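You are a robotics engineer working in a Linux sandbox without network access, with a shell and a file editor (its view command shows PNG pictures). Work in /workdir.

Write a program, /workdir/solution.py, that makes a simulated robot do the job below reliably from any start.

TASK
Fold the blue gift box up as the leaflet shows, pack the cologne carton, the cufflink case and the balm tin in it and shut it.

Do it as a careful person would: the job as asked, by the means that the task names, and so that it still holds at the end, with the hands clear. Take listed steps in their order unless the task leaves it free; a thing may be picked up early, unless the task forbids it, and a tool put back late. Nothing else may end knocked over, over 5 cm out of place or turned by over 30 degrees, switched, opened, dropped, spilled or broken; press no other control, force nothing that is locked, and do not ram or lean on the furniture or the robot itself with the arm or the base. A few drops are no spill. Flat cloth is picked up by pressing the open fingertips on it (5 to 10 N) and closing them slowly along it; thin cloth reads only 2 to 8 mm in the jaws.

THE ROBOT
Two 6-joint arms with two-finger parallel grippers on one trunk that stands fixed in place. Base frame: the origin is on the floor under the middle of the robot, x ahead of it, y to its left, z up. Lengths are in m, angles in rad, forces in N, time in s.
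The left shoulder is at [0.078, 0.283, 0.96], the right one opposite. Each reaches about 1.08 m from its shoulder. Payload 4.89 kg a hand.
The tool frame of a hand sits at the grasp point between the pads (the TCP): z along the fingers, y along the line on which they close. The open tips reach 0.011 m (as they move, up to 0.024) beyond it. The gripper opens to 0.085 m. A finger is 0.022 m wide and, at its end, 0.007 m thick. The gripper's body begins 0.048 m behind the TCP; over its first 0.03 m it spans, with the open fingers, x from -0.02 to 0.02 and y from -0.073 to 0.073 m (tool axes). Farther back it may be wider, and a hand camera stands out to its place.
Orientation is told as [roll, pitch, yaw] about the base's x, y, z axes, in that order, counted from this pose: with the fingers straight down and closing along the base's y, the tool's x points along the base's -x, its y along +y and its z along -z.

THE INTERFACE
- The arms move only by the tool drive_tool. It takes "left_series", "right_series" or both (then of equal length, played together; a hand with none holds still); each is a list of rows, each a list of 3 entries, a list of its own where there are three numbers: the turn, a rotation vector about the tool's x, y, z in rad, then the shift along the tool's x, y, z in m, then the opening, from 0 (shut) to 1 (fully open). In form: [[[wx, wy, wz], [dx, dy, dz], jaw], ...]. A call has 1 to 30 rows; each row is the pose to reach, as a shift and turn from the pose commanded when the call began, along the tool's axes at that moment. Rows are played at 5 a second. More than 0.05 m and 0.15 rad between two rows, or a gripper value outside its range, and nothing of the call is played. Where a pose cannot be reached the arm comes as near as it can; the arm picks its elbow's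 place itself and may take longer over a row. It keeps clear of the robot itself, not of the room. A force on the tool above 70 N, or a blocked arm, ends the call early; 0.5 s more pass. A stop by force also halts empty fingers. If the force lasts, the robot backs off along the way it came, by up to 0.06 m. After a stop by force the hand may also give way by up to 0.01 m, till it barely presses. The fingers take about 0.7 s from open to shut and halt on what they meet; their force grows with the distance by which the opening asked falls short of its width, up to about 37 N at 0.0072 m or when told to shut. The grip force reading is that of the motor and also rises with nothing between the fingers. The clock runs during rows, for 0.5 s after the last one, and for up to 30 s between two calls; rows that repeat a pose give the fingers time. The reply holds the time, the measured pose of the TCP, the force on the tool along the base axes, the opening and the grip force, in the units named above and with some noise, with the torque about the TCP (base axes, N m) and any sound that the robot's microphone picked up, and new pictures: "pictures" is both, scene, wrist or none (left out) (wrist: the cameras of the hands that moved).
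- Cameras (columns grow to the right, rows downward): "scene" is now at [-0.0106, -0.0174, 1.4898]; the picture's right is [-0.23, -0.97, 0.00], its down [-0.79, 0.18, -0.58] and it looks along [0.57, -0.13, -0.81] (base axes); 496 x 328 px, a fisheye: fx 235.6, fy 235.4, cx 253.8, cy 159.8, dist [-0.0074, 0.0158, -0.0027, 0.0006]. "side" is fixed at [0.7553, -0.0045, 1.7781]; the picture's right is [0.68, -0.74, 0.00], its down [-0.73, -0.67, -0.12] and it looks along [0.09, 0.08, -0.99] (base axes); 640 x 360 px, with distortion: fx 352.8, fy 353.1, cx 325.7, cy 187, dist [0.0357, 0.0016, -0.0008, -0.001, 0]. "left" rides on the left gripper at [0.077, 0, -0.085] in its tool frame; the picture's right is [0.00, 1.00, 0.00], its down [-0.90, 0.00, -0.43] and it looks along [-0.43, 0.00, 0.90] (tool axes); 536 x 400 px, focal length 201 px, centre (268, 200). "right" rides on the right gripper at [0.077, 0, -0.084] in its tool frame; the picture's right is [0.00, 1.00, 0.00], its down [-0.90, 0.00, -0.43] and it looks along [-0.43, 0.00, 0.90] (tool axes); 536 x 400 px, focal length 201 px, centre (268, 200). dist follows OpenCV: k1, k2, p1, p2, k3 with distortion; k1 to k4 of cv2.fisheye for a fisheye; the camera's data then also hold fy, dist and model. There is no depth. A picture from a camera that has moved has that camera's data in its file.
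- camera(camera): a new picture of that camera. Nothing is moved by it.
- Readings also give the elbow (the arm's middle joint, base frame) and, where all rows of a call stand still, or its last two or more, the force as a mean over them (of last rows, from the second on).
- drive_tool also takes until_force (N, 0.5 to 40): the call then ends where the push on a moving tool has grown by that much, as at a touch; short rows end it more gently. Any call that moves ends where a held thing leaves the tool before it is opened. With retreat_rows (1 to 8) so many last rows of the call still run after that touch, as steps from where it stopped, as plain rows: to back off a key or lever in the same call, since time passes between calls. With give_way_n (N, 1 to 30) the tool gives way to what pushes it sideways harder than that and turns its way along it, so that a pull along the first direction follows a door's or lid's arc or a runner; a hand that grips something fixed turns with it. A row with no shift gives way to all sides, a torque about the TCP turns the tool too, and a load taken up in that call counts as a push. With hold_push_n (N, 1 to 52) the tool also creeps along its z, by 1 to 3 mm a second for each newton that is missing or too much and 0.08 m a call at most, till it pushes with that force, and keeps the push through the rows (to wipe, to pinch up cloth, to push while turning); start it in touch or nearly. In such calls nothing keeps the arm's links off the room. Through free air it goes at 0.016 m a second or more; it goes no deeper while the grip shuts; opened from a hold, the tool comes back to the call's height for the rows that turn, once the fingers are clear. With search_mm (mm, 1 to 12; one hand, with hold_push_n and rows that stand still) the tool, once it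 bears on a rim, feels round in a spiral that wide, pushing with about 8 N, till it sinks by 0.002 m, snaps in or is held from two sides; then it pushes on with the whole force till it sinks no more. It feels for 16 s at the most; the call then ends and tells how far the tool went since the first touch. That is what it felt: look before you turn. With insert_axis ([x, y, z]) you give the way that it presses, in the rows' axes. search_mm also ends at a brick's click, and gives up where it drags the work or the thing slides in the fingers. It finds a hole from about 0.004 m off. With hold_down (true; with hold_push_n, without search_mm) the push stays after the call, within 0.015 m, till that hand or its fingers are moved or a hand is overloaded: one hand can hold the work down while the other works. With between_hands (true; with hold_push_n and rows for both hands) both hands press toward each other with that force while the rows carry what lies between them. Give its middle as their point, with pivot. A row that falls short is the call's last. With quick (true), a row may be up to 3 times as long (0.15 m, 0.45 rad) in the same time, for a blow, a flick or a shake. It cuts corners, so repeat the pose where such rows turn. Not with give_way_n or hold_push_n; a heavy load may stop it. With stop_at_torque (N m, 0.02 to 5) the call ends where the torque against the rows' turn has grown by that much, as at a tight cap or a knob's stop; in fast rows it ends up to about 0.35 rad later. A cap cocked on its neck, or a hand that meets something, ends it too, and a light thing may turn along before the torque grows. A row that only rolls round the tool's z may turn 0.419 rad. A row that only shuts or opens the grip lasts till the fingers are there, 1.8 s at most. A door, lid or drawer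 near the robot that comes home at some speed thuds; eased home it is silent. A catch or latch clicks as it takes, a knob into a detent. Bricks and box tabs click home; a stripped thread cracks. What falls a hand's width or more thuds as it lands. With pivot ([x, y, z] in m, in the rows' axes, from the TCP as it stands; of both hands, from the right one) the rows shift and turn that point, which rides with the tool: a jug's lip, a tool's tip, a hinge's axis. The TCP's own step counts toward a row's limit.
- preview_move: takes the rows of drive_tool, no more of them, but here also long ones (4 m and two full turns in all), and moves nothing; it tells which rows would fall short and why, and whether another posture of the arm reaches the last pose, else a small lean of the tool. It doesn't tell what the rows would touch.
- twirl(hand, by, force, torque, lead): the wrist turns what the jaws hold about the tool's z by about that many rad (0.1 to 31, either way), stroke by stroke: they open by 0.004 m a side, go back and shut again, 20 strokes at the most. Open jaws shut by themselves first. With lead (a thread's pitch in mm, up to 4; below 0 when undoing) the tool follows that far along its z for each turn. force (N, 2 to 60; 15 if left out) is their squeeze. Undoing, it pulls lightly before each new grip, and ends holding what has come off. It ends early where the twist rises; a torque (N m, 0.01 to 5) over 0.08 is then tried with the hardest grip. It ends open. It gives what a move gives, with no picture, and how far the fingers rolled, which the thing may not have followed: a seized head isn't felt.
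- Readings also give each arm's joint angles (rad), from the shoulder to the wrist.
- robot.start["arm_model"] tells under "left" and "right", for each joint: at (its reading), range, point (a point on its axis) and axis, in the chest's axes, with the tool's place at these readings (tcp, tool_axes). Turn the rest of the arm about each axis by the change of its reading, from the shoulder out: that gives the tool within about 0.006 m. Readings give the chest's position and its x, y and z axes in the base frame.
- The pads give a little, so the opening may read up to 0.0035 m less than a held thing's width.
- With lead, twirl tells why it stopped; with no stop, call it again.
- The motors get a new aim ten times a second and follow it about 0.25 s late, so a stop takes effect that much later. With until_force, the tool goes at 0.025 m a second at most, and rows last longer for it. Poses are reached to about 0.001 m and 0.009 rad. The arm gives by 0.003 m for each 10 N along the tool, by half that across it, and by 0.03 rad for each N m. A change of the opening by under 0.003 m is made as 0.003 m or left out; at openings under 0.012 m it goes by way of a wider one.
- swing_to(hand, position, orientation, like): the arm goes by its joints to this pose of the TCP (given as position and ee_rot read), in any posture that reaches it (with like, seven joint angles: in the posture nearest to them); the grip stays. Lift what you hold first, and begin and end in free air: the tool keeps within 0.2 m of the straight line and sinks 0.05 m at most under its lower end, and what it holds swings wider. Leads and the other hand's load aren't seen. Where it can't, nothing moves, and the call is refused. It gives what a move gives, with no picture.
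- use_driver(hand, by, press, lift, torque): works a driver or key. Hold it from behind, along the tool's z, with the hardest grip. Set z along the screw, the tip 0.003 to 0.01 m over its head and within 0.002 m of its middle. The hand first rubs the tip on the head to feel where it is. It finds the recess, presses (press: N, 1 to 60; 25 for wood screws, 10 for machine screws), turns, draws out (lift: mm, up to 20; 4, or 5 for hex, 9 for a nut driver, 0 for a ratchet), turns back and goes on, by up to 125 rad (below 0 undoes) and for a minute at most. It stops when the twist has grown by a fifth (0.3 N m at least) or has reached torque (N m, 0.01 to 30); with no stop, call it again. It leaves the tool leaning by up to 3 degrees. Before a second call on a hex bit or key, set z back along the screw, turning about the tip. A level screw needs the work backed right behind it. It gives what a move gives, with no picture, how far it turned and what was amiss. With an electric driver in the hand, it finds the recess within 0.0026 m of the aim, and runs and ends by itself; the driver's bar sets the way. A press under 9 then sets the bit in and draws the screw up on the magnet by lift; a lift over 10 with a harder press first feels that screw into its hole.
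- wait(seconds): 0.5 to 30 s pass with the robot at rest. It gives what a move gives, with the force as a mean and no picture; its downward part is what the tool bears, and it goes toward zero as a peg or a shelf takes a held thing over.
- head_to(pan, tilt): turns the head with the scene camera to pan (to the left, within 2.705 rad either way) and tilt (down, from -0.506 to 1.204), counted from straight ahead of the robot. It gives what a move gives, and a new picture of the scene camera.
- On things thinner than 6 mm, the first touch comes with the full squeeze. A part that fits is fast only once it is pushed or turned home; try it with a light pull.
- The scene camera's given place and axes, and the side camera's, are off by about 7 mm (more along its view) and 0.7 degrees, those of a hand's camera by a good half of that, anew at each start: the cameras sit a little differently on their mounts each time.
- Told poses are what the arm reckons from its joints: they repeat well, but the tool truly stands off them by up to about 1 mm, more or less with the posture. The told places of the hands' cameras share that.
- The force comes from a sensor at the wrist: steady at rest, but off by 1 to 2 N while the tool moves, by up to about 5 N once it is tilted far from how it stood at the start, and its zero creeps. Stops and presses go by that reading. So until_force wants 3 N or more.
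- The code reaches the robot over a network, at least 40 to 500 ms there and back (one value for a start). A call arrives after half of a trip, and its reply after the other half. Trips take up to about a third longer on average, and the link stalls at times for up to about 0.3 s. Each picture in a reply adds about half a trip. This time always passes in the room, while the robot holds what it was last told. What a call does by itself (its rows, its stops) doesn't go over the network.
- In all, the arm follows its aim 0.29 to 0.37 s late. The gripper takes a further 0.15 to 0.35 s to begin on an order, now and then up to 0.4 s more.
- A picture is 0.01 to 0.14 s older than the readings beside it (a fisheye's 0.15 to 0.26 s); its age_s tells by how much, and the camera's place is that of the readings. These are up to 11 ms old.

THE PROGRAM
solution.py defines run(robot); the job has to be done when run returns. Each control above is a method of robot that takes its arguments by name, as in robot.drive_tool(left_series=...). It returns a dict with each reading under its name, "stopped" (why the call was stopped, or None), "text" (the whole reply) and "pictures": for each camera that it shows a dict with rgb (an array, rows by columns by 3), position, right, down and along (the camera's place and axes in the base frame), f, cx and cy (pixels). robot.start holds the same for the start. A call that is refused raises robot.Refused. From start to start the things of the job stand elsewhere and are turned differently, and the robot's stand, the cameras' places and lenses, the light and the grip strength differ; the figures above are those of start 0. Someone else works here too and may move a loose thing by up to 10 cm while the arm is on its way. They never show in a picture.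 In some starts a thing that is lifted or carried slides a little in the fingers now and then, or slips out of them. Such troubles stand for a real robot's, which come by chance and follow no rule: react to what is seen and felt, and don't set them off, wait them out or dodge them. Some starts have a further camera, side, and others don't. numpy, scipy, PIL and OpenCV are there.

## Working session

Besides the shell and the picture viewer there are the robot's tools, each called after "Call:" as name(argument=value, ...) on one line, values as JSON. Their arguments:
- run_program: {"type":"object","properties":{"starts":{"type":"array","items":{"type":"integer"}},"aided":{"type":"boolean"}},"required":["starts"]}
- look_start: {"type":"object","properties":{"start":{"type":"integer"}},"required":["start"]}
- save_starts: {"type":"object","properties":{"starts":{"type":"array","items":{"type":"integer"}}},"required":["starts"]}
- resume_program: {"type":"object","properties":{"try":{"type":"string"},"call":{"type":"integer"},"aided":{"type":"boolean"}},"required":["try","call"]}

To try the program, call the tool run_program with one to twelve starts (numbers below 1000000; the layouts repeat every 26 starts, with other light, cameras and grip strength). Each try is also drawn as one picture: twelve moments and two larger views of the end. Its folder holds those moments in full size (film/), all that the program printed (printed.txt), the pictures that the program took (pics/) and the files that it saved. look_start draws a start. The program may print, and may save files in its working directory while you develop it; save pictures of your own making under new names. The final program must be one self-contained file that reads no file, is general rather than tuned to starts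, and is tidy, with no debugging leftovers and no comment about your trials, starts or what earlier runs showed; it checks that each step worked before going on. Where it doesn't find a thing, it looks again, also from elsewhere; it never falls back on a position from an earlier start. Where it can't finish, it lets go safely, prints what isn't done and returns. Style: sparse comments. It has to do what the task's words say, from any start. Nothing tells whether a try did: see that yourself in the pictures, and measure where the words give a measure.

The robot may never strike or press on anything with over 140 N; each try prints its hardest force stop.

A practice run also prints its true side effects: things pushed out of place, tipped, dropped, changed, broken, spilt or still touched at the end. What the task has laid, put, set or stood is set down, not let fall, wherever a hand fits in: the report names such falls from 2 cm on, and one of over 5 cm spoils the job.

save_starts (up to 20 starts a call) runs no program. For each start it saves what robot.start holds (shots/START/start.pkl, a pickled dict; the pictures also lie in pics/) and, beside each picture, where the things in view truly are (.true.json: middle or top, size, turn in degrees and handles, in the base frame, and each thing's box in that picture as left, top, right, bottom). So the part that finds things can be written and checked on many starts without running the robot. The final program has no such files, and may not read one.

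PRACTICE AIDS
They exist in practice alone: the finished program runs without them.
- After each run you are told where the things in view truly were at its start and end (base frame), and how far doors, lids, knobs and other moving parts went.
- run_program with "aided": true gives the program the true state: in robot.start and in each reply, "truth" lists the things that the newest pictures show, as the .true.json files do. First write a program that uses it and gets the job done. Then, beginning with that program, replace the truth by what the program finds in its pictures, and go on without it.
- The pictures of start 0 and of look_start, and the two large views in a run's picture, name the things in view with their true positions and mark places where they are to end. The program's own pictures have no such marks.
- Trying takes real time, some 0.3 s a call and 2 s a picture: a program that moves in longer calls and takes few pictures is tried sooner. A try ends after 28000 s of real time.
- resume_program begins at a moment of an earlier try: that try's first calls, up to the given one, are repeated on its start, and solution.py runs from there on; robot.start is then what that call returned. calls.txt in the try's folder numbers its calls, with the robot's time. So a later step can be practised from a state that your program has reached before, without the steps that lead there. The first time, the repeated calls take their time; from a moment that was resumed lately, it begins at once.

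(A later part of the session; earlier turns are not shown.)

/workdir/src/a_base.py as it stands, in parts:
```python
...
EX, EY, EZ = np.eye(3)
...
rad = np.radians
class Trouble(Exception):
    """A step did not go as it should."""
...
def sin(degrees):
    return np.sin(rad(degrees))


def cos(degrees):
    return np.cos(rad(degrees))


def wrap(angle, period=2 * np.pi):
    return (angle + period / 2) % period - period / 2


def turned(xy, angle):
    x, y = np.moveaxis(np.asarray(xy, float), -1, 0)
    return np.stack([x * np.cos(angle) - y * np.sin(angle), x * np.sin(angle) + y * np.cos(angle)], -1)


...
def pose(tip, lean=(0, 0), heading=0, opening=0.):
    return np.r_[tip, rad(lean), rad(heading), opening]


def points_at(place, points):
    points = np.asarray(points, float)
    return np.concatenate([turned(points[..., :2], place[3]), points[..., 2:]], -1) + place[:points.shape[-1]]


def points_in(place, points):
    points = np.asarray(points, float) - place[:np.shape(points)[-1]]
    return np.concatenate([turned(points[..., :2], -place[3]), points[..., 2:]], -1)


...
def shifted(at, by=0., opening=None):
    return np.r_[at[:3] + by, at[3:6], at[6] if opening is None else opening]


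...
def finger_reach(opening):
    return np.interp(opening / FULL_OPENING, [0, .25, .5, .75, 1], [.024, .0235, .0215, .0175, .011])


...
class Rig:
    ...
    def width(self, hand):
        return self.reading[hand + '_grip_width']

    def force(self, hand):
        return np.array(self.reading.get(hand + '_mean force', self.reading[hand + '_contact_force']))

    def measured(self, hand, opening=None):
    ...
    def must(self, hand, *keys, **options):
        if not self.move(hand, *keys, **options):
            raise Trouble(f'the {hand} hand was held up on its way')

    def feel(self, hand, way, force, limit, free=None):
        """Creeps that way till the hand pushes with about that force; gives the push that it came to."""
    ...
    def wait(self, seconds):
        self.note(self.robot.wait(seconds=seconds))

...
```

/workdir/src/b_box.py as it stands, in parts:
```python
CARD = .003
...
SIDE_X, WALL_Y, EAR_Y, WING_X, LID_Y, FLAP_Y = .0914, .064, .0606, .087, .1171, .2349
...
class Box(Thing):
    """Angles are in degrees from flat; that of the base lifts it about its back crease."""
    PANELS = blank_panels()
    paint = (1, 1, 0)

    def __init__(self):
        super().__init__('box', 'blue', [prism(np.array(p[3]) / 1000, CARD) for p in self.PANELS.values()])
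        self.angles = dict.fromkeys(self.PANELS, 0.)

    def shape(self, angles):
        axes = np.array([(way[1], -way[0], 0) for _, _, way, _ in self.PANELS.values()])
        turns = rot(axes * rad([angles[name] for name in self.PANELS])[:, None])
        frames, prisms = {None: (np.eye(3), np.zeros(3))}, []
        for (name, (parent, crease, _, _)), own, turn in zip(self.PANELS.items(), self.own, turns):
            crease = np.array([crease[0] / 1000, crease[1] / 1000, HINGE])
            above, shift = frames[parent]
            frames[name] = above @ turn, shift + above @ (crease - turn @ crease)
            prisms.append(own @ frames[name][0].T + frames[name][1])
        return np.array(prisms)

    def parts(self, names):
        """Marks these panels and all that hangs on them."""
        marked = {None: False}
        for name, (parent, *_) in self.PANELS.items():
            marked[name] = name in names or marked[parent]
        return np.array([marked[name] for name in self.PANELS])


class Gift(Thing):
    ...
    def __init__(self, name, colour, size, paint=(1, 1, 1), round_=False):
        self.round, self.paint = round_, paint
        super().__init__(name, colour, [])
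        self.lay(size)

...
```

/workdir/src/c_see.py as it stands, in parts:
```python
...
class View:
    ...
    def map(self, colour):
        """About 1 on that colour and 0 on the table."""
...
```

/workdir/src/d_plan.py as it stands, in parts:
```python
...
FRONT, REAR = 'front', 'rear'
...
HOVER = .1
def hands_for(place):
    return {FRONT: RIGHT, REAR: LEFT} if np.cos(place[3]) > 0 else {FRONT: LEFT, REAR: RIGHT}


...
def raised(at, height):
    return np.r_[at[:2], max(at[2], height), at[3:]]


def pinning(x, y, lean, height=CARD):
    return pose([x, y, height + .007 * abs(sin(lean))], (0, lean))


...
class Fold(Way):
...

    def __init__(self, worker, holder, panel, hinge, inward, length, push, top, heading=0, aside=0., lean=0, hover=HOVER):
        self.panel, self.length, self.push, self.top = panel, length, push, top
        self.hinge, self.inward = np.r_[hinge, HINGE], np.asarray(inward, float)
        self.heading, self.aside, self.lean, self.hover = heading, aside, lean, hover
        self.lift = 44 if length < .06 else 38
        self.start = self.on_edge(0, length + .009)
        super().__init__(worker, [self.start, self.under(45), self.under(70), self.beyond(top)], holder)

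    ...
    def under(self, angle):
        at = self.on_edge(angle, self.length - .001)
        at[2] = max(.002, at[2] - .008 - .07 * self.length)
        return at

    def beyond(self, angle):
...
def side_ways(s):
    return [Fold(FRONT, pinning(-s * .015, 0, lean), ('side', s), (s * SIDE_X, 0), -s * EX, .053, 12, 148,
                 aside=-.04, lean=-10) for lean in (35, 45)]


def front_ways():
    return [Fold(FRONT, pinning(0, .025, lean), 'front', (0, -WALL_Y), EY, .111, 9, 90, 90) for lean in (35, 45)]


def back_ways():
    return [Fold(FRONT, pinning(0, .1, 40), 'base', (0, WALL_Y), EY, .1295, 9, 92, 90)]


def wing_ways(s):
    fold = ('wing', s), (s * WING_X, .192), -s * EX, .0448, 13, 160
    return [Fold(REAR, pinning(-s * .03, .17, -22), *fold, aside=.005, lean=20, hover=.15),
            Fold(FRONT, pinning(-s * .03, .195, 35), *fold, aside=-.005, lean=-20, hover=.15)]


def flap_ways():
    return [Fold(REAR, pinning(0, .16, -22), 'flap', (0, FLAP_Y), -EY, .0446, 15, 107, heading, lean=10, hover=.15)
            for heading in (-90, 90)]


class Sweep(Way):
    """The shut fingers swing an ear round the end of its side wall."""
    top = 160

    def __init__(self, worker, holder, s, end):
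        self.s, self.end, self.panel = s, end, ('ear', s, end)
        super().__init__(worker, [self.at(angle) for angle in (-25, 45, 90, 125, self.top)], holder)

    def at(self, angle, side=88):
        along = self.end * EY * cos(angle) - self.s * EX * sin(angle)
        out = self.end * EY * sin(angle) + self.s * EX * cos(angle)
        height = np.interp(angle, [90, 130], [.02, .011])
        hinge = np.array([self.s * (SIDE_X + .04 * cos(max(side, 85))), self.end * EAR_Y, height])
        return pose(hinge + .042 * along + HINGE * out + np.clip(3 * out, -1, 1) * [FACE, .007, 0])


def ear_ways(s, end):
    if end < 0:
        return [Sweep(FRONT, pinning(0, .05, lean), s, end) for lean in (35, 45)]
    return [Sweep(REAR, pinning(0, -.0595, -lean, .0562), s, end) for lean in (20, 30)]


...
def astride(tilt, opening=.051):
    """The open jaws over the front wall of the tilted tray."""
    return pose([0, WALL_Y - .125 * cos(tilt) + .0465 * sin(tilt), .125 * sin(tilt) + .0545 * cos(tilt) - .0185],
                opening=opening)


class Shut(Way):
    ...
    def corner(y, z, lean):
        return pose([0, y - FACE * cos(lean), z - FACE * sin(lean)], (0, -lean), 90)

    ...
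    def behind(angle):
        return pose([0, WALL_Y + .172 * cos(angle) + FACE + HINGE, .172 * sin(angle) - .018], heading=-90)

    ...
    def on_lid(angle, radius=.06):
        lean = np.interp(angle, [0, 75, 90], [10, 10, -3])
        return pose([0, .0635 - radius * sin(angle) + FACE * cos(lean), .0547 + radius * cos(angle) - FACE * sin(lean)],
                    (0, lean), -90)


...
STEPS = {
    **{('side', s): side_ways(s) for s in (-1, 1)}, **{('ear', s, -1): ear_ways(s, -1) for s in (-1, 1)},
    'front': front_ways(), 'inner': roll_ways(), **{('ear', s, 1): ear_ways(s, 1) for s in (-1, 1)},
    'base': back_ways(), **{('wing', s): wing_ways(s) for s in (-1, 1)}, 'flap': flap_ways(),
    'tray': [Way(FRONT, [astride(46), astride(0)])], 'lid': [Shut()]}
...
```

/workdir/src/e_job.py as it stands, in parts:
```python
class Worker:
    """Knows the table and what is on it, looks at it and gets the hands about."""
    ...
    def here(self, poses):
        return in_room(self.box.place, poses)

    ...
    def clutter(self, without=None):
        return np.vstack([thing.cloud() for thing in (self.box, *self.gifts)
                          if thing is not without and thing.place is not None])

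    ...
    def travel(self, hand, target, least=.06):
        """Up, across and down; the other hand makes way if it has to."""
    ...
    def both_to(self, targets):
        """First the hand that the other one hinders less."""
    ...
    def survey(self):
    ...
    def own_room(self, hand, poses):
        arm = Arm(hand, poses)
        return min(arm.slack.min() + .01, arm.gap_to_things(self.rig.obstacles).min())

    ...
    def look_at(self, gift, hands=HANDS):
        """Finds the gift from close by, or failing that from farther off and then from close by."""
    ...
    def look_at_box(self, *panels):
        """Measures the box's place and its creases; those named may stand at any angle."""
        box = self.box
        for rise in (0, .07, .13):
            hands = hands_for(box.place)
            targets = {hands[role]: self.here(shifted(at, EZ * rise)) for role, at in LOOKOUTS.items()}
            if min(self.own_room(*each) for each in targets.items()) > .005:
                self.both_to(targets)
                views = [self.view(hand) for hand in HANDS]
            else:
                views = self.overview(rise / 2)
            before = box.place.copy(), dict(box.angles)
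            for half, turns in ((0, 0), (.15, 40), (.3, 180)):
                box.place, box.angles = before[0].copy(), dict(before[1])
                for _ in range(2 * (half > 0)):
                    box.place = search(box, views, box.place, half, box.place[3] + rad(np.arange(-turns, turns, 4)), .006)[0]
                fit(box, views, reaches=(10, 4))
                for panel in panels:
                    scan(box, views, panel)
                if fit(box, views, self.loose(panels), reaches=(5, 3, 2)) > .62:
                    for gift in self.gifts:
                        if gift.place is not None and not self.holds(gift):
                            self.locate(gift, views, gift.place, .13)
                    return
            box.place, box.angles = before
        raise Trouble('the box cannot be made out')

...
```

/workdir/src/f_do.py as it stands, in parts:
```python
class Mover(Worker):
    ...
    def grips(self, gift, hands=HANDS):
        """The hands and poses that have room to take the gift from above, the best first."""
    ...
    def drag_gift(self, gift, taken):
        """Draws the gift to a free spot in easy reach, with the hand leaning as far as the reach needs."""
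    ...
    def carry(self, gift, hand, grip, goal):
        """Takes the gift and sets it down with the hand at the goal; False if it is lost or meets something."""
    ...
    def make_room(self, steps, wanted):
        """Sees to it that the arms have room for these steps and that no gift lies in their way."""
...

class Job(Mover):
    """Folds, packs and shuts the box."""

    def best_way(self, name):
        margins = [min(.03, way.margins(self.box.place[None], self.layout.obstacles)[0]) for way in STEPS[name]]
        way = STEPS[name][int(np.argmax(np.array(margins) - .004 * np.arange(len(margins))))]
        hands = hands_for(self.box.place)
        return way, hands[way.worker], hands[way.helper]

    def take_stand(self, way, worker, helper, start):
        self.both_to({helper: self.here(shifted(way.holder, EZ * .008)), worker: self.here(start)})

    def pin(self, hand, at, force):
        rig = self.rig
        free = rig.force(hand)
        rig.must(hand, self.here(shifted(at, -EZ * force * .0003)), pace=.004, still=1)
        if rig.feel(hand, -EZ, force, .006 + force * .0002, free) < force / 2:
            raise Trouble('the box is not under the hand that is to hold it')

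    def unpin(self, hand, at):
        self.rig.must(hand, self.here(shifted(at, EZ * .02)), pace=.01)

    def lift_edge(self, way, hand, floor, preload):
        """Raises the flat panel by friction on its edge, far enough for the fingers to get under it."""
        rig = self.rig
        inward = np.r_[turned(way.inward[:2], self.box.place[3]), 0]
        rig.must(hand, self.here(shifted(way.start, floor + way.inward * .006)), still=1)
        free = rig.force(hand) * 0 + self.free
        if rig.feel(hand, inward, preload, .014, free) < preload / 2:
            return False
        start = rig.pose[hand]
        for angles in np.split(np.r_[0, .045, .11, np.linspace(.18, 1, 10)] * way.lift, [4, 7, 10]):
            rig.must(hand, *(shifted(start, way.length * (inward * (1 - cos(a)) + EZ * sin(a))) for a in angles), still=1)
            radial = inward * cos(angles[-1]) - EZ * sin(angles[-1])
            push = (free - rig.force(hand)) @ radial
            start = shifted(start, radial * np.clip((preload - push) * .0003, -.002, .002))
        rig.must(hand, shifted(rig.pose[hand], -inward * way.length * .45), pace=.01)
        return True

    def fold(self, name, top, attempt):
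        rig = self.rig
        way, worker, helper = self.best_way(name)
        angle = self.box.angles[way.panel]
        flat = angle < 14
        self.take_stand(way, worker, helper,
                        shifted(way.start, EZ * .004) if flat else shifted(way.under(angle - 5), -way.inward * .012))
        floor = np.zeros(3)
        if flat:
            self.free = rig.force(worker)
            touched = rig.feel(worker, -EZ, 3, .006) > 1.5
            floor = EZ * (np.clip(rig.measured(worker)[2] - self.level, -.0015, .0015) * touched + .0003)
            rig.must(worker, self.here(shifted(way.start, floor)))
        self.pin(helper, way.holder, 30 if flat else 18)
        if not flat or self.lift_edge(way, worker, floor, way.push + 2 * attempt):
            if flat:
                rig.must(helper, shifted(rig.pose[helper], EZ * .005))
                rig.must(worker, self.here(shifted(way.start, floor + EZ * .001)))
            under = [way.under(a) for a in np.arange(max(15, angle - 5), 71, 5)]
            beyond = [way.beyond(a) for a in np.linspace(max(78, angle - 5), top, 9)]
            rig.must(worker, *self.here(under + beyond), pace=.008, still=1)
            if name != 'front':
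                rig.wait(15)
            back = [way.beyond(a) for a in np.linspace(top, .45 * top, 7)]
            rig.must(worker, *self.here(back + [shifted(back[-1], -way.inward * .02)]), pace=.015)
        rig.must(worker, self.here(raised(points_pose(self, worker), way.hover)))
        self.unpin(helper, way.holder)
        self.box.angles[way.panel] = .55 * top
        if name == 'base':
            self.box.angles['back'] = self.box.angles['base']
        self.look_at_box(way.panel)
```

```bash
cd /workdir && for r in 019 020 021; do sed -n '/^def run/,$p' runs/${r}_start15/solution.py; cut -c1-150 runs/${r}_start15/log.txt | tail -24 | sed 's/| box.*iw=/iw=/' | cut -c1-110; done
```

```text
def run(robot):
    x=X(robot)
    x.roll()
    x.look('right'); x.rep('end')
1 w 47.9 [   0 -201   61] [ 0.1 -0.   0.5] iw=1 lbe=-9 lfe=98 ls=83 rbe=-1 rfe=96 rs=82 wt=6
2 up [  0 -97  95] [ 0.5 -1.3 -0.1] iw=3 lbe=-9 lfe=98 ls=83 rbe=-1 rfe=96 rs=82 wt=8
3 over 47.9 [  0 -79  92] [-1.2 -2.8  1.4] iw=9 lbe=-9 lfe=105 ls=83 rbe=-1 rfe=102 rs=82 wt=15
4 over 49.3 [  0 -67  87] [ 0.8 -2.2  3.4] iw=13 lbe=-9 lfe=108 ls=83 rbe=-1 rfe=106 rs=82 wt=22
5 over 49.7 [  0 -57  76] [-0.  -1.5  4.3] iw=13 lbe=-9 lfe=108 ls=83 rbe=-1 rfe=106 rs=82 wt=40
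6 over 50.0 GAP14 [  1 -52  65] [0.1 0.1 5.6] iw=13 lbe=-9 lfe=107 ls=83 rbe=-1 rfe=104 rs=82 wt=59
7 over 50.8 GAP10 [  0 -51  60] [-0.8  1.7  7.9] iw=14 lbe=-9 lfe=105 ls=84 rbe=-1 rfe=105 rs=84 wt=66
8 down 50.8 GAP6 [  1 -51  51] [-0.4  2.1  7.8] iw=13 lbe=-9 lfe=106 ls=89 rbe=-1 rfe=105 rs=89 wt=82
9 down 52.9 GAP4 [  1 -50  45] [-1.   5.5 11.4] iw=14 lbe=-9 lfe=104 ls=92 rbe=-1 rfe=103 rs=92 wt=89
10 down 54.4 GAP1 [  1 -50  35] [-0.6  6.   7.7] iw=32 lbe=-9 lfe=94 ls=92 rbe=-1 rfe=91 rs=91 wt=87
11 down 53.3 GAP-1 [  1 -51  26] [0.4 1.9 4.4] iw=54 lbe=-9 lfe=90 ls=91 rbe=-1 rfe=90 rs=91 wt=88
12 down 50.4 GAP-1 [  0 -52  17] [-0.4  0.9  2.6] iw=50 lbe=-9 lfe=90 ls=90 rbe=-1 rfe=90 rs=90 wt=96
14 shut 40.3 GAP0 [  1 -54  15] [-0.5  3.   0.9] iw=54 lbe=-9 lfe=90 ls=90 rfe=90 rs=90 wt=95
15 shut 32.4 GAP2 [  0 -55  16] [0.1 3.7 0.4] iw=59 lbe=-9 lfe=90 ls=90 rfe=90 rs=90 wt=95
16 shut 25.6 GAP6 [  0 -56  16] [-0.9  4.9  0.3] iw=64 lbe=-9 lfe=90 ls=90 rfe=90 rs=90 wt=96
17 shut 21.6 GAP8 [  0 -57  16] [1.  7.5 0.3] iw=73 lbe=-9 lfe=90 ls=90 rfe=90 rs=90 wt=90
18 shut 19.4 GAP10 [  0 -58  16] [-0.5  8.6  0.4] iw=82 lbe=-9 lfe=90 ls=90 rfe=90 rs=90 wt=84
19 shut 19.1 GAP11 [  0 -59  16] [-0.6  6.5  0.4] iw=84 lbe=-9 lfe=90 ls=90 rfe=90 rs=90 wt=82
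21 rel [  0 -61 120] [ 0.1  0.6 -0.4] iw=46 lbe=-9 lfe=89 ls=83 rfe=89 rs=82 wt=56
22 end iw=46 lbe=-9 lfe=89 ls=83 rbe=-1 rfe=89 rs=82 wt=56
def run(robot):
    x=X(robot); g=x.g; F='right'; g.jaw[F]=0
    t=x.tip(F)
    for dz in(.002,.004,.006,.008,.004,0,-.003):
        x.go(F,[t+EZ*dz],jaw=0,still=3); x.rep('shut %.1f'%(g.last[F+'_grip_width']*1e3),F)
    x.go(F,[t],jaw=.4,still=4); x.up(F); x.rep('rel',F)
    x.look('right'); x.rep('end')
1 shut 10.8 GAP14 [  1 -60  17] [-1.3  0.2 -3. ] iw=108 lbe=-9 lfe=90 ls=88 rbe=-1 rfe=90 rs=88 wt=70
2 shut 9.4 GAP14 [  1 -61  18] [ 0.6 -3.7 -4.6] iw=109 lbe=-9 lfe=90 ls=88 rbe=-1 rfe=90 rs=88 wt=72
3 shut 9.4 GAP13 [  1 -60  20] [ 1.3 -1.4 -7.6] iw=109 lbe=-9 lfe=90 ls=88 rbe=-1 rfe=90 rs=88 wt=71
4 shut 9.7 GAP12 [  1 -60  21] [ 1.5 -1.9 -9.2] iw=109 lbe=-9 lfe=90 ls=88 rbe=-1 rfe=90 rs=88 wt=71
5 shut 9.4 GAP13 [  1 -60  18] [ 0.9 -4.8 -5.2] iw=108 lbe=-9 lfe=90 ls=88 rbe=-1 rfe=90 rs=88 wt=72
6 shut 9.4 GAP14 [  1 -60  17] [-0.2 -5.2 -0.4] iw=108 lbe=-9 lfe=90 ls=88 rbe=-1 rfe=90 rs=88 wt=72
7 shut 9.4 GAP13 [  1 -60  17] [-1.9 -6.3  7.4] iw=108 lbe=-9 lfe=90 ls=88 rbe=-1 rfe=90 rs=88 wt=73
9 rel [  1 -57 120] [-0.1  0.1 -0.3] iw=104 lbe=-9 lfe=90 ls=88 rbe=-1 rfe=90 rs=88 wt=76
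10 end iw=103 lbe=-9 lfe=90 ls=88 rbe=-1 rfe=90 rs=88 wt=76
def run(robot):
    x=X(robot); g=x.g; F='right'; g.jaw[F]=0
    t=x.tip(F)
    x.go(F,[t+EZ*.003],jaw=0,still=3); x.rep('shut %.1f'%(g.last[F+'_grip_width']*1e3),F); g.say(g.last['text'],[k for k in g.last])
    x.go(F,[t],jaw=.4,still=4); x.up(F,.075); x.rep('rel',F)
    x.go(F,[[0,-.058,.075]],jaw=0,still=3)
    for z in(.060,.057,.054,.051,.048,.045):
        x.go(F,[[0,-.058,z]],still=2); x.rep('press',F); g.say([l for l in g.last['text'].split('\n') if 'sound' in l or 'click' in l or 'hear' in l])
    x.up(F); x.rep('rel',F)
    x.go('left',[[0,.1,.15]]); x.go(F,[[0,.0,.11]],lean(0,0,cam=-EY),1,still=3)
    x.look('right'); x.rep('end')
right_finger_force: 15.3
right_joint angles: [0.318, 0.593, 0.0, 1.805, 2.393, 1.574, 0.494]
right_elbow: [0.2839, -0.3389, 1.312]
right joints allow a turn about the tool's z of: [2.443, -3.491]
chest position: [-0.0005, -0.0001, 0.9599]
chest axes: [[1.0, 0.0, 0.0004], [0.0, 1.0, 0.0001], [-0.0004, -0.0001, 1.0]]
head pan, tilt: [-0.162, 0.901] ['stopped', 'text', 'time_s', 'left_position', 'left_ee_rot', 'left_contact_fo
3 rel [  1 -58  75] [-0.4 -0.1 -0.4] iw=101 lbe=-9 lfe=90 ls=89 rbe=-1 rs=89 wt=78
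5 press [  0 -60  61] [ 0.1 -0.   0.4] iw=100 lbe=-9 lfe=90 ls=89 rbe=-1 rs=89 wt=78
[]
6 press [  1 -59  57] [-0.2  0.1  0.8] iw=100 lbe=-9 lfe=90 ls=89 rbe=-1 rs=89 wt=79
[]
  !! 7 ['heard: click, click']
7 press [  1 -59  57] [-0.7 -0.4  5.6] iw=98 lbe=-9 lfe=90 ls=89 rbe=-1 rs=89 wt=81
['heard: click, click']
8 press [  1 -58  57] [-2.5 -1.  13.1] iw=98 lbe=-9 lfe=90 ls=89 rbe=-1 rs=89 wt=81
[]
9 press [  1 -58  56] [-3.4 -0.1 17.8] iw=97 lbe=-9 lfe=90 ls=89 rbe=-1 rs=89 wt=82
[]
10 press [  1 -58  56] [-4.8 -0.1 24.5] iw=92 lbe=-9 lfe=91 ls=89 rbe=-1 rs=89 wt=87
[]
11 rel [  0 -59 120] [-0.3 -0.1 -0.5] iw=91 lbe=-9 lfe=90 ls=89 rbe=-1 rs=89 wt=88
SHORT 12 left [-0.3 -0.6 -7.5] [0.6 0.2 0. ] [-0.9  1.2 -0.2]
14 end iw=91 lbe=-9 lfe=90 ls=89 rbe=-1 rs=89 wt=88
```

```bash
cd /workdir && python3 - <<'E'
s=open('/workdir/src/b_box.py').read()
s=s.replace('''    """Angles are in degrees from flat; that of the base lifts it about its back crease."""''','''    """Angles are in degrees from flat. That of the base tilts the tray and leaves the back wall where it is."""''')
s=s.replace('''        axes = np.array([(way[1]''','''        angles = {**angles, 'back': angles['back'] + angles['base']}
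        axes = np.array([(way[1]''')
open('/workdir/src/b_box.py','w').write(s)
s=open('/workdir/src/d_plan.py').read()
s=s.replace("pinning(0, -.0595, -lean, .0562)","pinning(0, -.054, -lean, .0562)")
open('/workdir/src/d_plan.py','w').write(s)
s=open('/workdir/src/f_do.py').read()
s=s[:s.index('class Job(Mover)')]+'''class Job(Mover):
    """Folds, packs and shuts the box."""
    # For each gift: its spot in the box and the headings at which the jaws have room there.
    BERTHS = {'cologne carton': ((0, .005), (90, -90)), 'balm tin': ((-.049, .003), (0, 180)),
              'cufflink case': ((.049, .003), (0, 180))}

    def best_way(self, name):
        margins = [min(.03, way.margins(self.box.place[None], self.layout.obstacles)[0]) for way in STEPS[name]]
        way = STEPS[name][int(np.argmax(np.array(margins) - .004 * np.arange(len(margins))))]
        hands = hands_for(self.box.place)
        return way, hands[way.worker], hands[way.helper]

    def follow(self, hand, *poses, **options):
        self.rig.must(hand, *self.here(poses), **options)

    def take_stand(self, way, worker, helper, start):
        self.both_to({helper: self.here(shifted(way.holder, EZ * .008)), worker: self.here(start)})

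    def pin(self, hand, at, force):
        free = self.rig.force(hand)
        self.follow(hand, shifted(at, -EZ * force * .0003), pace=.004, still=2)
        if self.rig.feel(hand, -EZ, force, .004 + force * .0002, free) < force / 2:
            raise Trouble('the box is not under the hand that is to hold it')

    def stand_down(self, way, worker, helper):
        self.rig.must(worker, raised(self.rig.pose[worker], self.level + way.hover), pace=.03)
        self.follow(helper, shifted(way.holder, EZ * .02), pace=.015)

    def lift_edge(self, way, worker, helper, preload):
        """Raises the flat panel by friction on its edge, far enough for the fingers to get under it."""
        rig = self.rig
        inward = np.r_[turned(way.inward[:2], self.box.place[3]), 0]
        rig.must(worker, rig.pose[worker], still=1)
        free = rig.force(worker)
        rig.must(worker, shifted(rig.pose[worker], -EZ * .004), still=2)
        touched = rig.feel(worker, -EZ, 3, .002, free) > 1.5
        start = shifted(way.start, EZ * (np.clip(rig.measured(worker)[2] - self.level, -.001, .0015) * touched + .0003))
        self.follow(worker, start)
        self.pin(helper, way.holder, 30)
        self.follow(worker, shifted(start, way.inward * .007), still=2)
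        push = rig.feel(worker, inward, preload, .013, free)
        anchor = rig.pose[worker]
        for angles in np.split(np.r_[0, .045, .11, np.linspace(.18, 1, 10)] * way.lift, [4, 7, 10]):
            if push < 2:
                break
            rig.must(worker, *(shifted(anchor, way.length * (inward * (1 - cos(a)) + EZ * sin(a))) for a in angles),
                     still=1)
            radial = inward * cos(angles[-1]) - EZ * sin(angles[-1])
            push = (free - rig.force(worker)) @ radial
            anchor = shifted(anchor, radial * np.clip((preload - push) * .0003, -.002, .002))
        height = rig.pose[worker][2] - self.level
        self.follow(worker, raised(start, height), pace=.01)
        rig.must(helper, shifted(rig.pose[helper], EZ * .005))
        self.follow(worker, shifted(start, EZ * .001), pace=.02)
        return height > way.length * .4

    def fold(self, name, top, attempt):
        way, worker, helper = self.best_way(name)
        angle = self.box.angles[name]
        if angle < 14:
            self.take_stand(way, worker, helper, shifted(way.start, EZ * .004))
            started = self.lift_edge(way, worker, helper, way.push + 2 * attempt)
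        else:
            self.take_stand(way, worker, helper, shifted(way.under(angle - 8), -way.inward * .01))
            self.pin(helper, way.holder, 18)
            started = True
        if started:
            self.follow(worker, *map(way.under, np.arange(max(15, angle - 8), 71, 5)),
                        *map(way.beyond, np.linspace(max(78, angle - 8), top, 9)), pace=.008, still=1)
            self.rig.wait(1 if name == 'front' else 15)
            back = [way.beyond(a) for a in np.linspace(top, .4 * top, 7)]
            self.follow(worker, *back, shifted(back[-1], -way.inward * .02), pace=.015)
            self.box.angles[name] = .55 * top
        self.stand_down(way, worker, helper)
        self.look_at_box(name)

    def sweep(self, name, top, attempt):
        way, worker, helper = self.best_way(name)
        side = self.box.angles['side', way.s]
        angles = np.linspace(min(60, self.box.angles[name]) - 25, top, 14)
        self.take_stand(way, worker, helper, way.at(angles[0], side))
        self.pin(helper, way.holder, 15)
        self.follow(worker, *(way.at(a, side) for a in angles), pace=.015, still=1)
        self.rig.wait(15)
        self.follow(worker, *(way.at(a, side) for a in np.linspace(top, 65, 7)), pace=.015)
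        self.stand_down(way, worker, helper)
        self.box.angles[name] = .6 * top
        self.look_at_box(name)

    def crease(self, name):
        """Folds one panel, and further again if it springs back too far."""
        way = STEPS[name][0]
        top = way.top
        for attempt in range(5):
            (self.sweep if isinstance(way, Sweep) else self.fold)(name, top, attempt)
            angle = self.box.angles[name]
            if angle >= way.enough:
                return
            if angle > .4 * top:
                top = min(way.top + 14, top * (way.enough + 4) / angle)
            self.make_room([name], .005)
        raise Trouble('a crease will not stay folded')

    def lock_front(self):
        """Rolls the inner wall over the ears and presses its tabs into their slots."""
        rig, box = self.rig, self.box
        way, worker, helper = self.best_way('inner')
        self.take_stand(way, worker, helper, way.path[0])
        self.pin(helper, way.holder, 18)
        self.follow(worker, *way.rise, pace=.01, still=1)
        self.follow(worker, *way.over, way.down, pace=.005, still=1)
        self.follow(worker, *(at for at in way.shut for _ in range(3)))
        clicks = rig.clicks
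        for lift in (0, .002, .004, .006, .008):
            self.follow(worker, pose([0, -EAR_Y, .016 + lift]), still=3)
            if rig.width(worker) < .0125:
                break
        pinched = rig.width(worker) < .0125
        self.follow(worker, pose([0, -EAR_Y, .016], opening=.034), still=3)
        self.follow(worker, pose([0, -EAR_Y, .078], opening=.034))
        for x in (0, -.045, .045)[:3 * pinched]:
            self.follow(worker, shifted(way.press, [x, 0, .02]), still=3)
            free = rig.force(worker)
            self.follow(worker, shifted(way.press, [x, 0, -.002]), pace=.005, still=2)
            rig.feel(worker, -EZ, 28, .016, free)
            self.follow(worker, shifted(way.press, [x, 0, .02]))
            if rig.clicks - clicks >= 2:
                break
        self.stand_down(way, worker, helper)
        if rig.clicks - clicks < 2:
            raise Trouble('the tabs of the front wall have not clicked home')
        box.angles.update({name: 90. for name in ('front', 'top', 'inner')})
        box.angles.update({name: 90. for s in (-1, 1) for name in (('side', s), ('ear', s, -1))})
        self.look_at_box()

    def lower_tray(self):
        """Tips the tray back onto the table, which leaves the lid leaning open."""
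        box, hand = self.box, hands_for(self.box.place)[FRONT]
        tilt = box.angles['base']
        self.travel(hand, self.here(astride(tilt)), .17)
        self.follow(hand, *map(astride, np.linspace(tilt, 0, 9)), pace=.01, still=1)
        self.follow(hand, astride(0, .006), still=4)
        self.follow(hand, astride(0, .034), still=3)
        self.follow(hand, shifted(astride(0, .034), EZ * .06))
        box.angles.update(base=0., back=tilt)
        self.look_at_box('back')

    def pack(self, gift):
        spot, headings = self.BERTHS[gift.name]
        for _ in range(7):
            berth = points_at(self.box.place, [*spot, CARD])
            self.look_at(gift)
            x, y, _ = abs(points_in(self.box.place, gift.place[:3]) - [*spot, 0])
            askew = 0 if gift.round else abs(wrap(gift.place[3] - self.box.place[3] - rad(headings[0]), np.pi))
            if gift.placed and x < .008 and y < .01 and askew < .2:
                return
            options = []
            for (hand, grip), heading in itertools.product(self.grips(gift), headings):
                goal = pose(berth + EZ * self.GRIP_HEIGHT, heading=np.degrees(wrap(self.box.place[3] + rad(heading))))
                if self.own_room(hand, goal) > .012:
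                    options.append((hand, grip, goal))
            if options:
                hand, grip, goal = min(options[:4], key=lambda each: abs(each[2][5] - each[1][5]) + abs(each[2][5]))
                gift.placed = self.carry(gift, hand, grip, goal)
            else:
                self.drag_gift(gift, self.clutter(gift)[:, :2])
        raise Trouble(f'the {gift.name} is not in the box')

    def shut(self):
        rig, box = self.rig, self.box
        way, worker, helper = self.best_way('lid')
        back = box.angles['back']
        self.travel(helper, self.here(shifted(way.stop, -EY * .012)))
        self.travel(worker, self.here(shifted(way.behind(back - 4), EY * .012)))
        self.follow(helper, way.stop, pace=.005)
        self.follow(worker, *map(way.behind, np.linspace(back - 4, 84, 11)), pace=.012)
        self.follow(worker, shifted(way.behind(84), EY * .006), way.on_lid(-14), pace=.012)
        self.follow(worker, *map(way.on_lid, np.linspace(-14, 59, 16)), pace=.008, still=1)
        self.follow(helper, shifted(way.stop, -EY * .035), way.guide[0], still=1)
        self.follow(helper, *way.guide[1:], pace=.004, still=1)
        self.follow(worker, *map(way.on_lid, (63, 67, 71, 75)), still=1)
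        self.follow(helper, way.corner(-.08, .063, 10), way.clear, pace=.015)
        self.follow(worker, *map(way.on_lid, (79, 83, 86, 89, 92, 94)), still=1)
        rig.wait(15)
        rig.must(worker, shifted(rig.pose[worker], EZ * .02), pace=.004)
        box.angles.update({'back': 88., 'lid': 92., 'flap': 87., ('wing', -1): 90., ('wing', 1): 90.})
        self.look_at_box('lid')

    def fold_up(self, steps):
        for index, name in enumerate(steps[:-1]):
            self.make_room(steps[index:], .022 if name == ('side', -1) else .005)
            if name == 'inner':
                self.lock_front()
            elif name == 'tray':
                self.lower_tray()
            else:
                self.crease(name)

    def do(self):
        self.survey()
        self.fold_up(list(STEPS))
        for gift in self.gifts:
            self.pack(gift)
        self.look_at_box()
        self.shut()
'''
open('/workdir/src/f_do.py','w').write(s)
s=open('/workdir/src/d_plan.py').read()
s=s.replace("panel, hinge, inward, length, push, top, heading=0, aside=0., lean=0, hover=HOVER):\n        self.panel, self.length, self.push, self.top = panel, length, push, top","hinge, inward, length, push, top, enough, heading=0, aside=0., lean=0, hover=HOVER):\n        self.length, self.push, self.top, self.enough = length, push, top, enough")
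s=s.replace("('side', s), (s * SIDE_X, 0), -s * EX, .053, 12, 148,","(s * SIDE_X, 0), -s * EX, .053, 12, 148, 80,")
s=s.replace("'front', (0, -WALL_Y), EY, .111, 9, 90, 90)","(0, -WALL_Y), EY, .111, 9, 90, 33, 90)")
s=s.replace("'base', (0, WALL_Y), EY, .1295, 9, 92, 90)","(0, WALL_Y), EY, .1295, 9, 92, 33, 90)")
s=s.replace("fold = ('wing', s), (s * WING_X, .192), -s * EX, .0448, 13, 160","fold = (s * WING_X, .192), -s * EX, .0448, 13, 160, 90")
s=s.replace("'flap', (0, FLAP_Y), -EY, .0446, 15, 107, heading","(0, FLAP_Y), -EY, .0446, 15, 100, 48, heading")
s=s.replace("    top = 160\n","    top, enough = 160, 78\n").replace("self.s, self.end, self.panel = s, end, ('ear', s, end)","self.s, self.end = s, end")
open('/workdir/src/d_plan.py','w').write(s)
s=open('/workdir/src/b_box.py').read()
s=s.replace("self.round, self.paint = round_, paint","self.round, self.paint, self.placed = round_, paint, False")
open('/workdir/src/b_box.py','w').write(s)
E
cat > src/z_dev.py <<'E'


import pickle, time, traceback, functools
np.set_printoptions(precision=1, suppress=True, linewidth=250)
LOG = open('log.txt', 'w')
def say(*a): print(*a, file=LOG, flush=True)
class Spy:
    def __init__(s, robot):
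        s.r = robot; s.start = robot.start; s.Refused = robot.Refused; s.n = 0; s.T = {}; s.t = 0; s.fmax = 0
        s.raw = open('raw.txt', 'w')
    def __getattr__(s, name):
        def call(**k):
            out = getattr(s.r, name)(**k); s.n += 1
            T = out.get('truth')
            if T and out.get('pictures'):
                T = T['things'] if isinstance(T, dict) else T
                s.T.update({t['name'].replace('blue gift box ', ''): dict(t, n=s.n) for t in T})
            if 'time_s' in out:
                s.t = out['time_s']
                extra = [l[:140] for l in out['text'].split('tilt:')[-1].split('\n')[1:] if 'as was asked' not in l and l.strip()]
                if extra and name != 'head_to' and not (k.get('until_force') and 'touch' in str(extra) and len(extra) < 2): say('   !!', s.n, extra)
                f = max(np.linalg.norm(out[h + '_contact_force']) for h in HANDS)
                if f > 40: say('   FORCE', s.n, f)
                P = JOB.box.place
                if P is not None:
                    print(s.n, name[0], ''.join(h[0] for h in HANDS if h + '_series' in k), *[str(x) for h in HANDS for x in (
                        (points_in(P, out[h + '_position'] - Rotation.from_euler('xyz', out[h + '_ee_rot']).as_matrix()[:, 2] * finger_reach(out[h + '_grip_width'])) * 1e3).round(1),
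                        np.r_[turned(np.array(out[h + '_contact_force'][:2]), -P[3]), out[h + '_contact_force'][2]], 'w%.1f/%.0f' % (out[h + '_grip_width'] * 1e3, out[h + '_finger_force']))], file=s.raw, flush=True)
            return out
        return call
def short(k): return k[0] + ''.join('-+'[i > 0] for i in k[1:]) if isinstance(k, tuple) and 0 else (k[0][0] + ''.join('-+'[i > 0] for i in k[1:]) if isinstance(k, tuple) else k[:2])
TN = {('side', -1): 'left side', ('side', 1): 'right side', ('ear', -1, -1): 'left front ear', ('ear', 1, -1): 'right front ear', ('ear', -1, 1): 'left back ear', ('ear', 1, 1): 'right back ear',
      ('wing', -1): 'left lid wing', ('wing', 1): 'right lid wing', 'front': 'front wall', 'top': 'wall top', 'inner': 'inner wall', 'back': 'back wall', 'base': 'back wall', 'lid': 'lid', 'flap': 'lid flap'}
def box_line(j):
    T = {k: t for k, t in SPY.T.items() if t['n'] >= SPY.n - 1}; P = j.box.place; o = '%.3f %.3f %.0f' % (P[0], P[1], np.degrees(P[3]))
    if 'blue gift box' in T:
        b = T['blue gift box']; c = points_in(P, b['centre']) * 1e3; c[1] -= 64 * (1 - cos(b['tilt']))
        o += ' err(%.1f %.1f %.1f)' % (c[0], c[1], wrap(b['yaw'] - np.degrees(P[3]), 360))
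    for k, a in j.box.angles.items():
        t = T.get(TN[k], {}).get('now')
        if abs(a) > 2 or (t and abs(t) > 4 and k not in ('base', 'back')): o += ' %s=%.0f' % (short(k), a) + ('/%.0f' % t if t is not None else '')
    return o
def gift_line(j, g):
    if g.place is None: return g.name[:3] + ' None'
    o = '%s %s' % (g.name[:3], (g.place * [1e3, 1e3, 1e3, 57.3]).round().astype(int)); t = SPY.T.get(g.name)
    if t and t['n'] >= SPY.n - 1: o += ' err(%.1f %.1f %.0f t%d)' % (*((np.array(t['centre'][:2]) - g.place[:2]) * 1e3), 0 if g.round else wrap(t['yaw'] - np.degrees(g.place[3]), 180), t['tilt'])
    return o
def save(j):
    pickle.dump(({k: v for k, v in j.__dict__.items() if k not in ('robot', 'rig')}, j.rig.pose, j.rig.clicks), open('state%03d.pkl' % SPY.n, 'wb'))
def trace(cls, name, after=None, before=None, keep=False):
    f = getattr(cls, name)
    def g(self, *a, **k):
        if keep: save(self)
        if before: say(SPY.n, '%.0fs' % SPY.t, name, before(self, *a))
        r = f(self, *a, **k)
        if after: say(' ', SPY.n, name, after(self, r, *a))
        return r
    setattr(cls, name, g)
VIEWS = []
_view = Worker.view
def view(self, camera):
    v = _view(self, camera); pickle.dump((camera, v.picture, dict(self.rig.pose), self.box.place, dict(self.box.angles), SPY.T), open('view%03d.pkl' % SPY.n, 'wb')); return v
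Worker.view = view
_fit = fit; Q = [0]
def fit(*a, **k):
    Q[0] = _fit(*a, **k); return Q[0]
_lab = Worker.look_at_box
trace(Worker, 'survey', lambda j, r: 'z%.4f %s | leaflet %s | %s' % (j.level, box_line(j), j.leaflet.place * [100, 100, 0, 57.3], ' '.join(gift_line(j, g) for g in j.gifts)))
trace(Worker, 'look_at_box', lambda j, r, *a: box_line(j) + ' q%.2f' % j.quality)
trace(Worker, 'look_at', lambda j, r, g, *a: gift_line(j, g))
trace(Mover, 'park', before=lambda j, g, *a: g.name)
trace(Mover, 'drag_gift', before=lambda j, g, *a: g.name)
trace(Mover, 'carry', lambda j, r, *a: r, lambda j, g, h, a, b: '%s %s %.0f>%.0f' % (g.name, h, np.degrees(a[5]), np.degrees(b[5])))
trace(Mover, 'slide_box', before=lambda j, r: r[-1] * [1e3, 1e3, 0, 57.3])
trace(Job, 'fold', before=lambda j, n, t, a: (n, round(t), j.best_way(n)[1]), keep=True)
trace(Job, 'sweep', before=lambda j, n, t, a: (n, round(t)), keep=True)
for n in ('lock_front', 'lower_tray', 'shut'): trace(Job, n, before=lambda j: '', keep=True)
trace(Job, 'pack', before=lambda j, g: g.name, keep=True)
def load(j, path):
    d, j.rig.pose, j.rig.clicks = pickle.loads(path); j.__dict__.update(d); j.rig.obstacles = j.layout.obstacles
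def run(robot):
    global SPY, JOB
    import sys, types, __main__
    me = sys.modules.get(Box.__module__)
    if me is None: me = sys.modules[Box.__module__] = types.ModuleType(Box.__module__)
    for c in (Box, Gift, Leaflet, Camera, Table, Layout): setattr(me, c.__name__, c)
    SPY = Spy(robot); JOB = Job(SPY); t = time.time()
    try: main(JOB)
    except Exception as e:
        say('FAILED at', SPY.n, ''.join(traceback.format_exc().split('\n', 1)[1:])[-900:]); print('FAILED', repr(e))
    say('end', SPY.n, '%.0fs' % SPY.t, 'real %.0f' % (time.time() - t), 'cpu %.0f' % time.process_time())
E
sed -i 's/                if fit(box, views, self.loose(panels), reaches=(5, 3, 2)) > .62:/                self.quality = fit(box, views, self.loose(panels), reaches=(5, 3, 2))\n                if self.quality > .62:/' src/e_job.py
cat > src/m.py <<'E'
def main(j):
    j.do()
E
cat > src/mk <<'E'
#!/bin/sh
cd /workdir/src; cat a_base.py b_box.py c_see.py d_plan.py e_job.py f_do.py z_dev.py ${1:-m.py} > ../solution.py; python3 -m py_compile ../solution.py
E
cat > dev/lg <<'E'
#!/bin/sh
# lg [n last runs] [width]
for d in $(ls -d /workdir/runs/* | sort | tail -${1:-1}); do echo "== $d"; cut -c1-${2:-220} $d/log.txt; done
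E
src/mk; python3 -m pyflakes solution.py 2>/dev/null | head
```

```text
(no output)
```

Call:
run_program(starts=[0], aided=true)

```text
start 0: the program ran to its end; ended at 12 s after 4 calls; force stops 0; side effects: none; picture: runs/028_start0/film.png
truly, at the start (base frame, m): blue gift box middle [0.809, 0.103, 0.741], turned -8.0 degrees; cologne carton middle [0.99, 0.021, 0.751], turned -3.0 degrees; blue gift box inside top [0.809, 0.105, 0.743], turned -8.0 degrees; cufflink case middle [0.535, -0.058, 0.751], turned -31.0 degrees; balm tin middle [1.02, 0.122, 0.75], turned 142.0 degrees; gift box leaflet middle [0.794, 0.528, 0.873], turned 8.0 degrees; blue gift box left lid wing middle [0.728, 0.295, 0.741], turned to 0.0 degrees (shut 90.0, open 0.0); blue gift box lid flap middle [0.844, 0.358, 0.741], turned to -0.0 degrees (shut 90.0, open 0.0); blue gift box lid middle [0.833, 0.278, 0.741], turned to -0.0 degrees (shut 90.0, open 0.0); blue gift box left back ear middle [0.705, 0.208, 0.741], turned to 0.0 degrees (shut 90.0, open 0.0); blue gift box back wall middle [0.822, 0.193, 0.741], turned to -0.0 degrees (shut 90.0, open 0.0); blue gift box right lid wing middle [0.939, 0.266, 0.741], turned to 0.0 degrees (shut 90.0, open 0.0); blue gift box left side middle [0.692, 0.119, 0.741], turned to -0.0 degrees (shut 90.0, open 0.0); blue gift box right back ear middle [0.938, 0.176, 0.741], turned to 0.0 degrees (shut 90.0, open 0.0); blue gift box left front ear middle [0.68, 0.03, 0.741], turned to -0.0 degrees (shut 90.0, open 0.0); blue gift box inner wall middle [0.789, -0.046, 0.741], turned to -0.0 degrees (shut 90.0, open 0.0)
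truly, at the end (base frame, m): blue gift box middle [0.809, 0.103, 0.741], turned -8.0 degrees; cologne carton middle [0.99, 0.021, 0.751], turned -3.0 degrees; blue gift box inside top [0.809, 0.105, 0.743], turned -8.0 degrees; cufflink case middle [0.535, -0.058, 0.751], turned -31.0 degrees; balm tin middle [1.02, 0.122, 0.75], turned 142.0 degrees
truly, parts that move: blue gift box left lid wing turns from 90 (shut) to 0 (open) degrees: 0 at the start, 0 to 0 on the way, 0 at the end; blue gift box lid flap turns from 90 (shut) to 0 (open) degrees: -0 at the start, -0 to -0 on the way, -0 at the end; blue gift box lid turns from 90 (shut) to 0 (open) degrees: -0 at the start, -0 to -0 on the way, -0 at the end; blue gift box left back ear turns from 90 (shut) to 0 (open) degrees: 0 at the start, 0 to 0 on the way, 0 at the end; blue gift box back wall turns from 90 (shut) to 0 (open) degrees: -0 at the start, -0 to -0 on the way, -0 at the end; blue gift box right lid wing turns from 90 (shut) to 0 (open) degrees: 0 at the start, 0 to 0 on the way, 0 at the end; blue gift box left side turns from 90 (shut) to 0 (open) degrees: -0 at the start, -0 to -0 on the way, -0 at the end; blue gift box right back ear turns from 90 (shut) to 0 (open) degrees: 0 at the start, 0 to 0 on the way, 0 at the end
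FAILED TypeError("can't multiply sequence by non-int of type 'numpy.bool'")
```

```bash
cd /workdir && dev/lg
```

```text
== /workdir/runs/028_start0
FAILED at 4   File "solution.py", line 1680, in run
    try: main(JOB)
         ~~~~^^^^^
  File "solution.py", line 1685, in main
    j.do()
    ~~~~^^
  File "solution.py", line 1587, in do
    self.survey()
    ~~~~~~~~~~~^^
  File "solution.py", line 1647, in g
    r = f(self, *a, **k)
  File "solution.py", line 1097, in survey
    for pan in [np.arctan2(box.place[1] + .08, box.place[0])] * seen + [0, .6, -.6]:
               ~~~~~~~~~~~~~~~~~~~~~~~~~~~~~~~~~~~~~~~~~~~~~~~^~~~~~
TypeError: can't multiply sequence by non-int of type 'numpy.bool'

end 4 12s real 9 cpu 2
```

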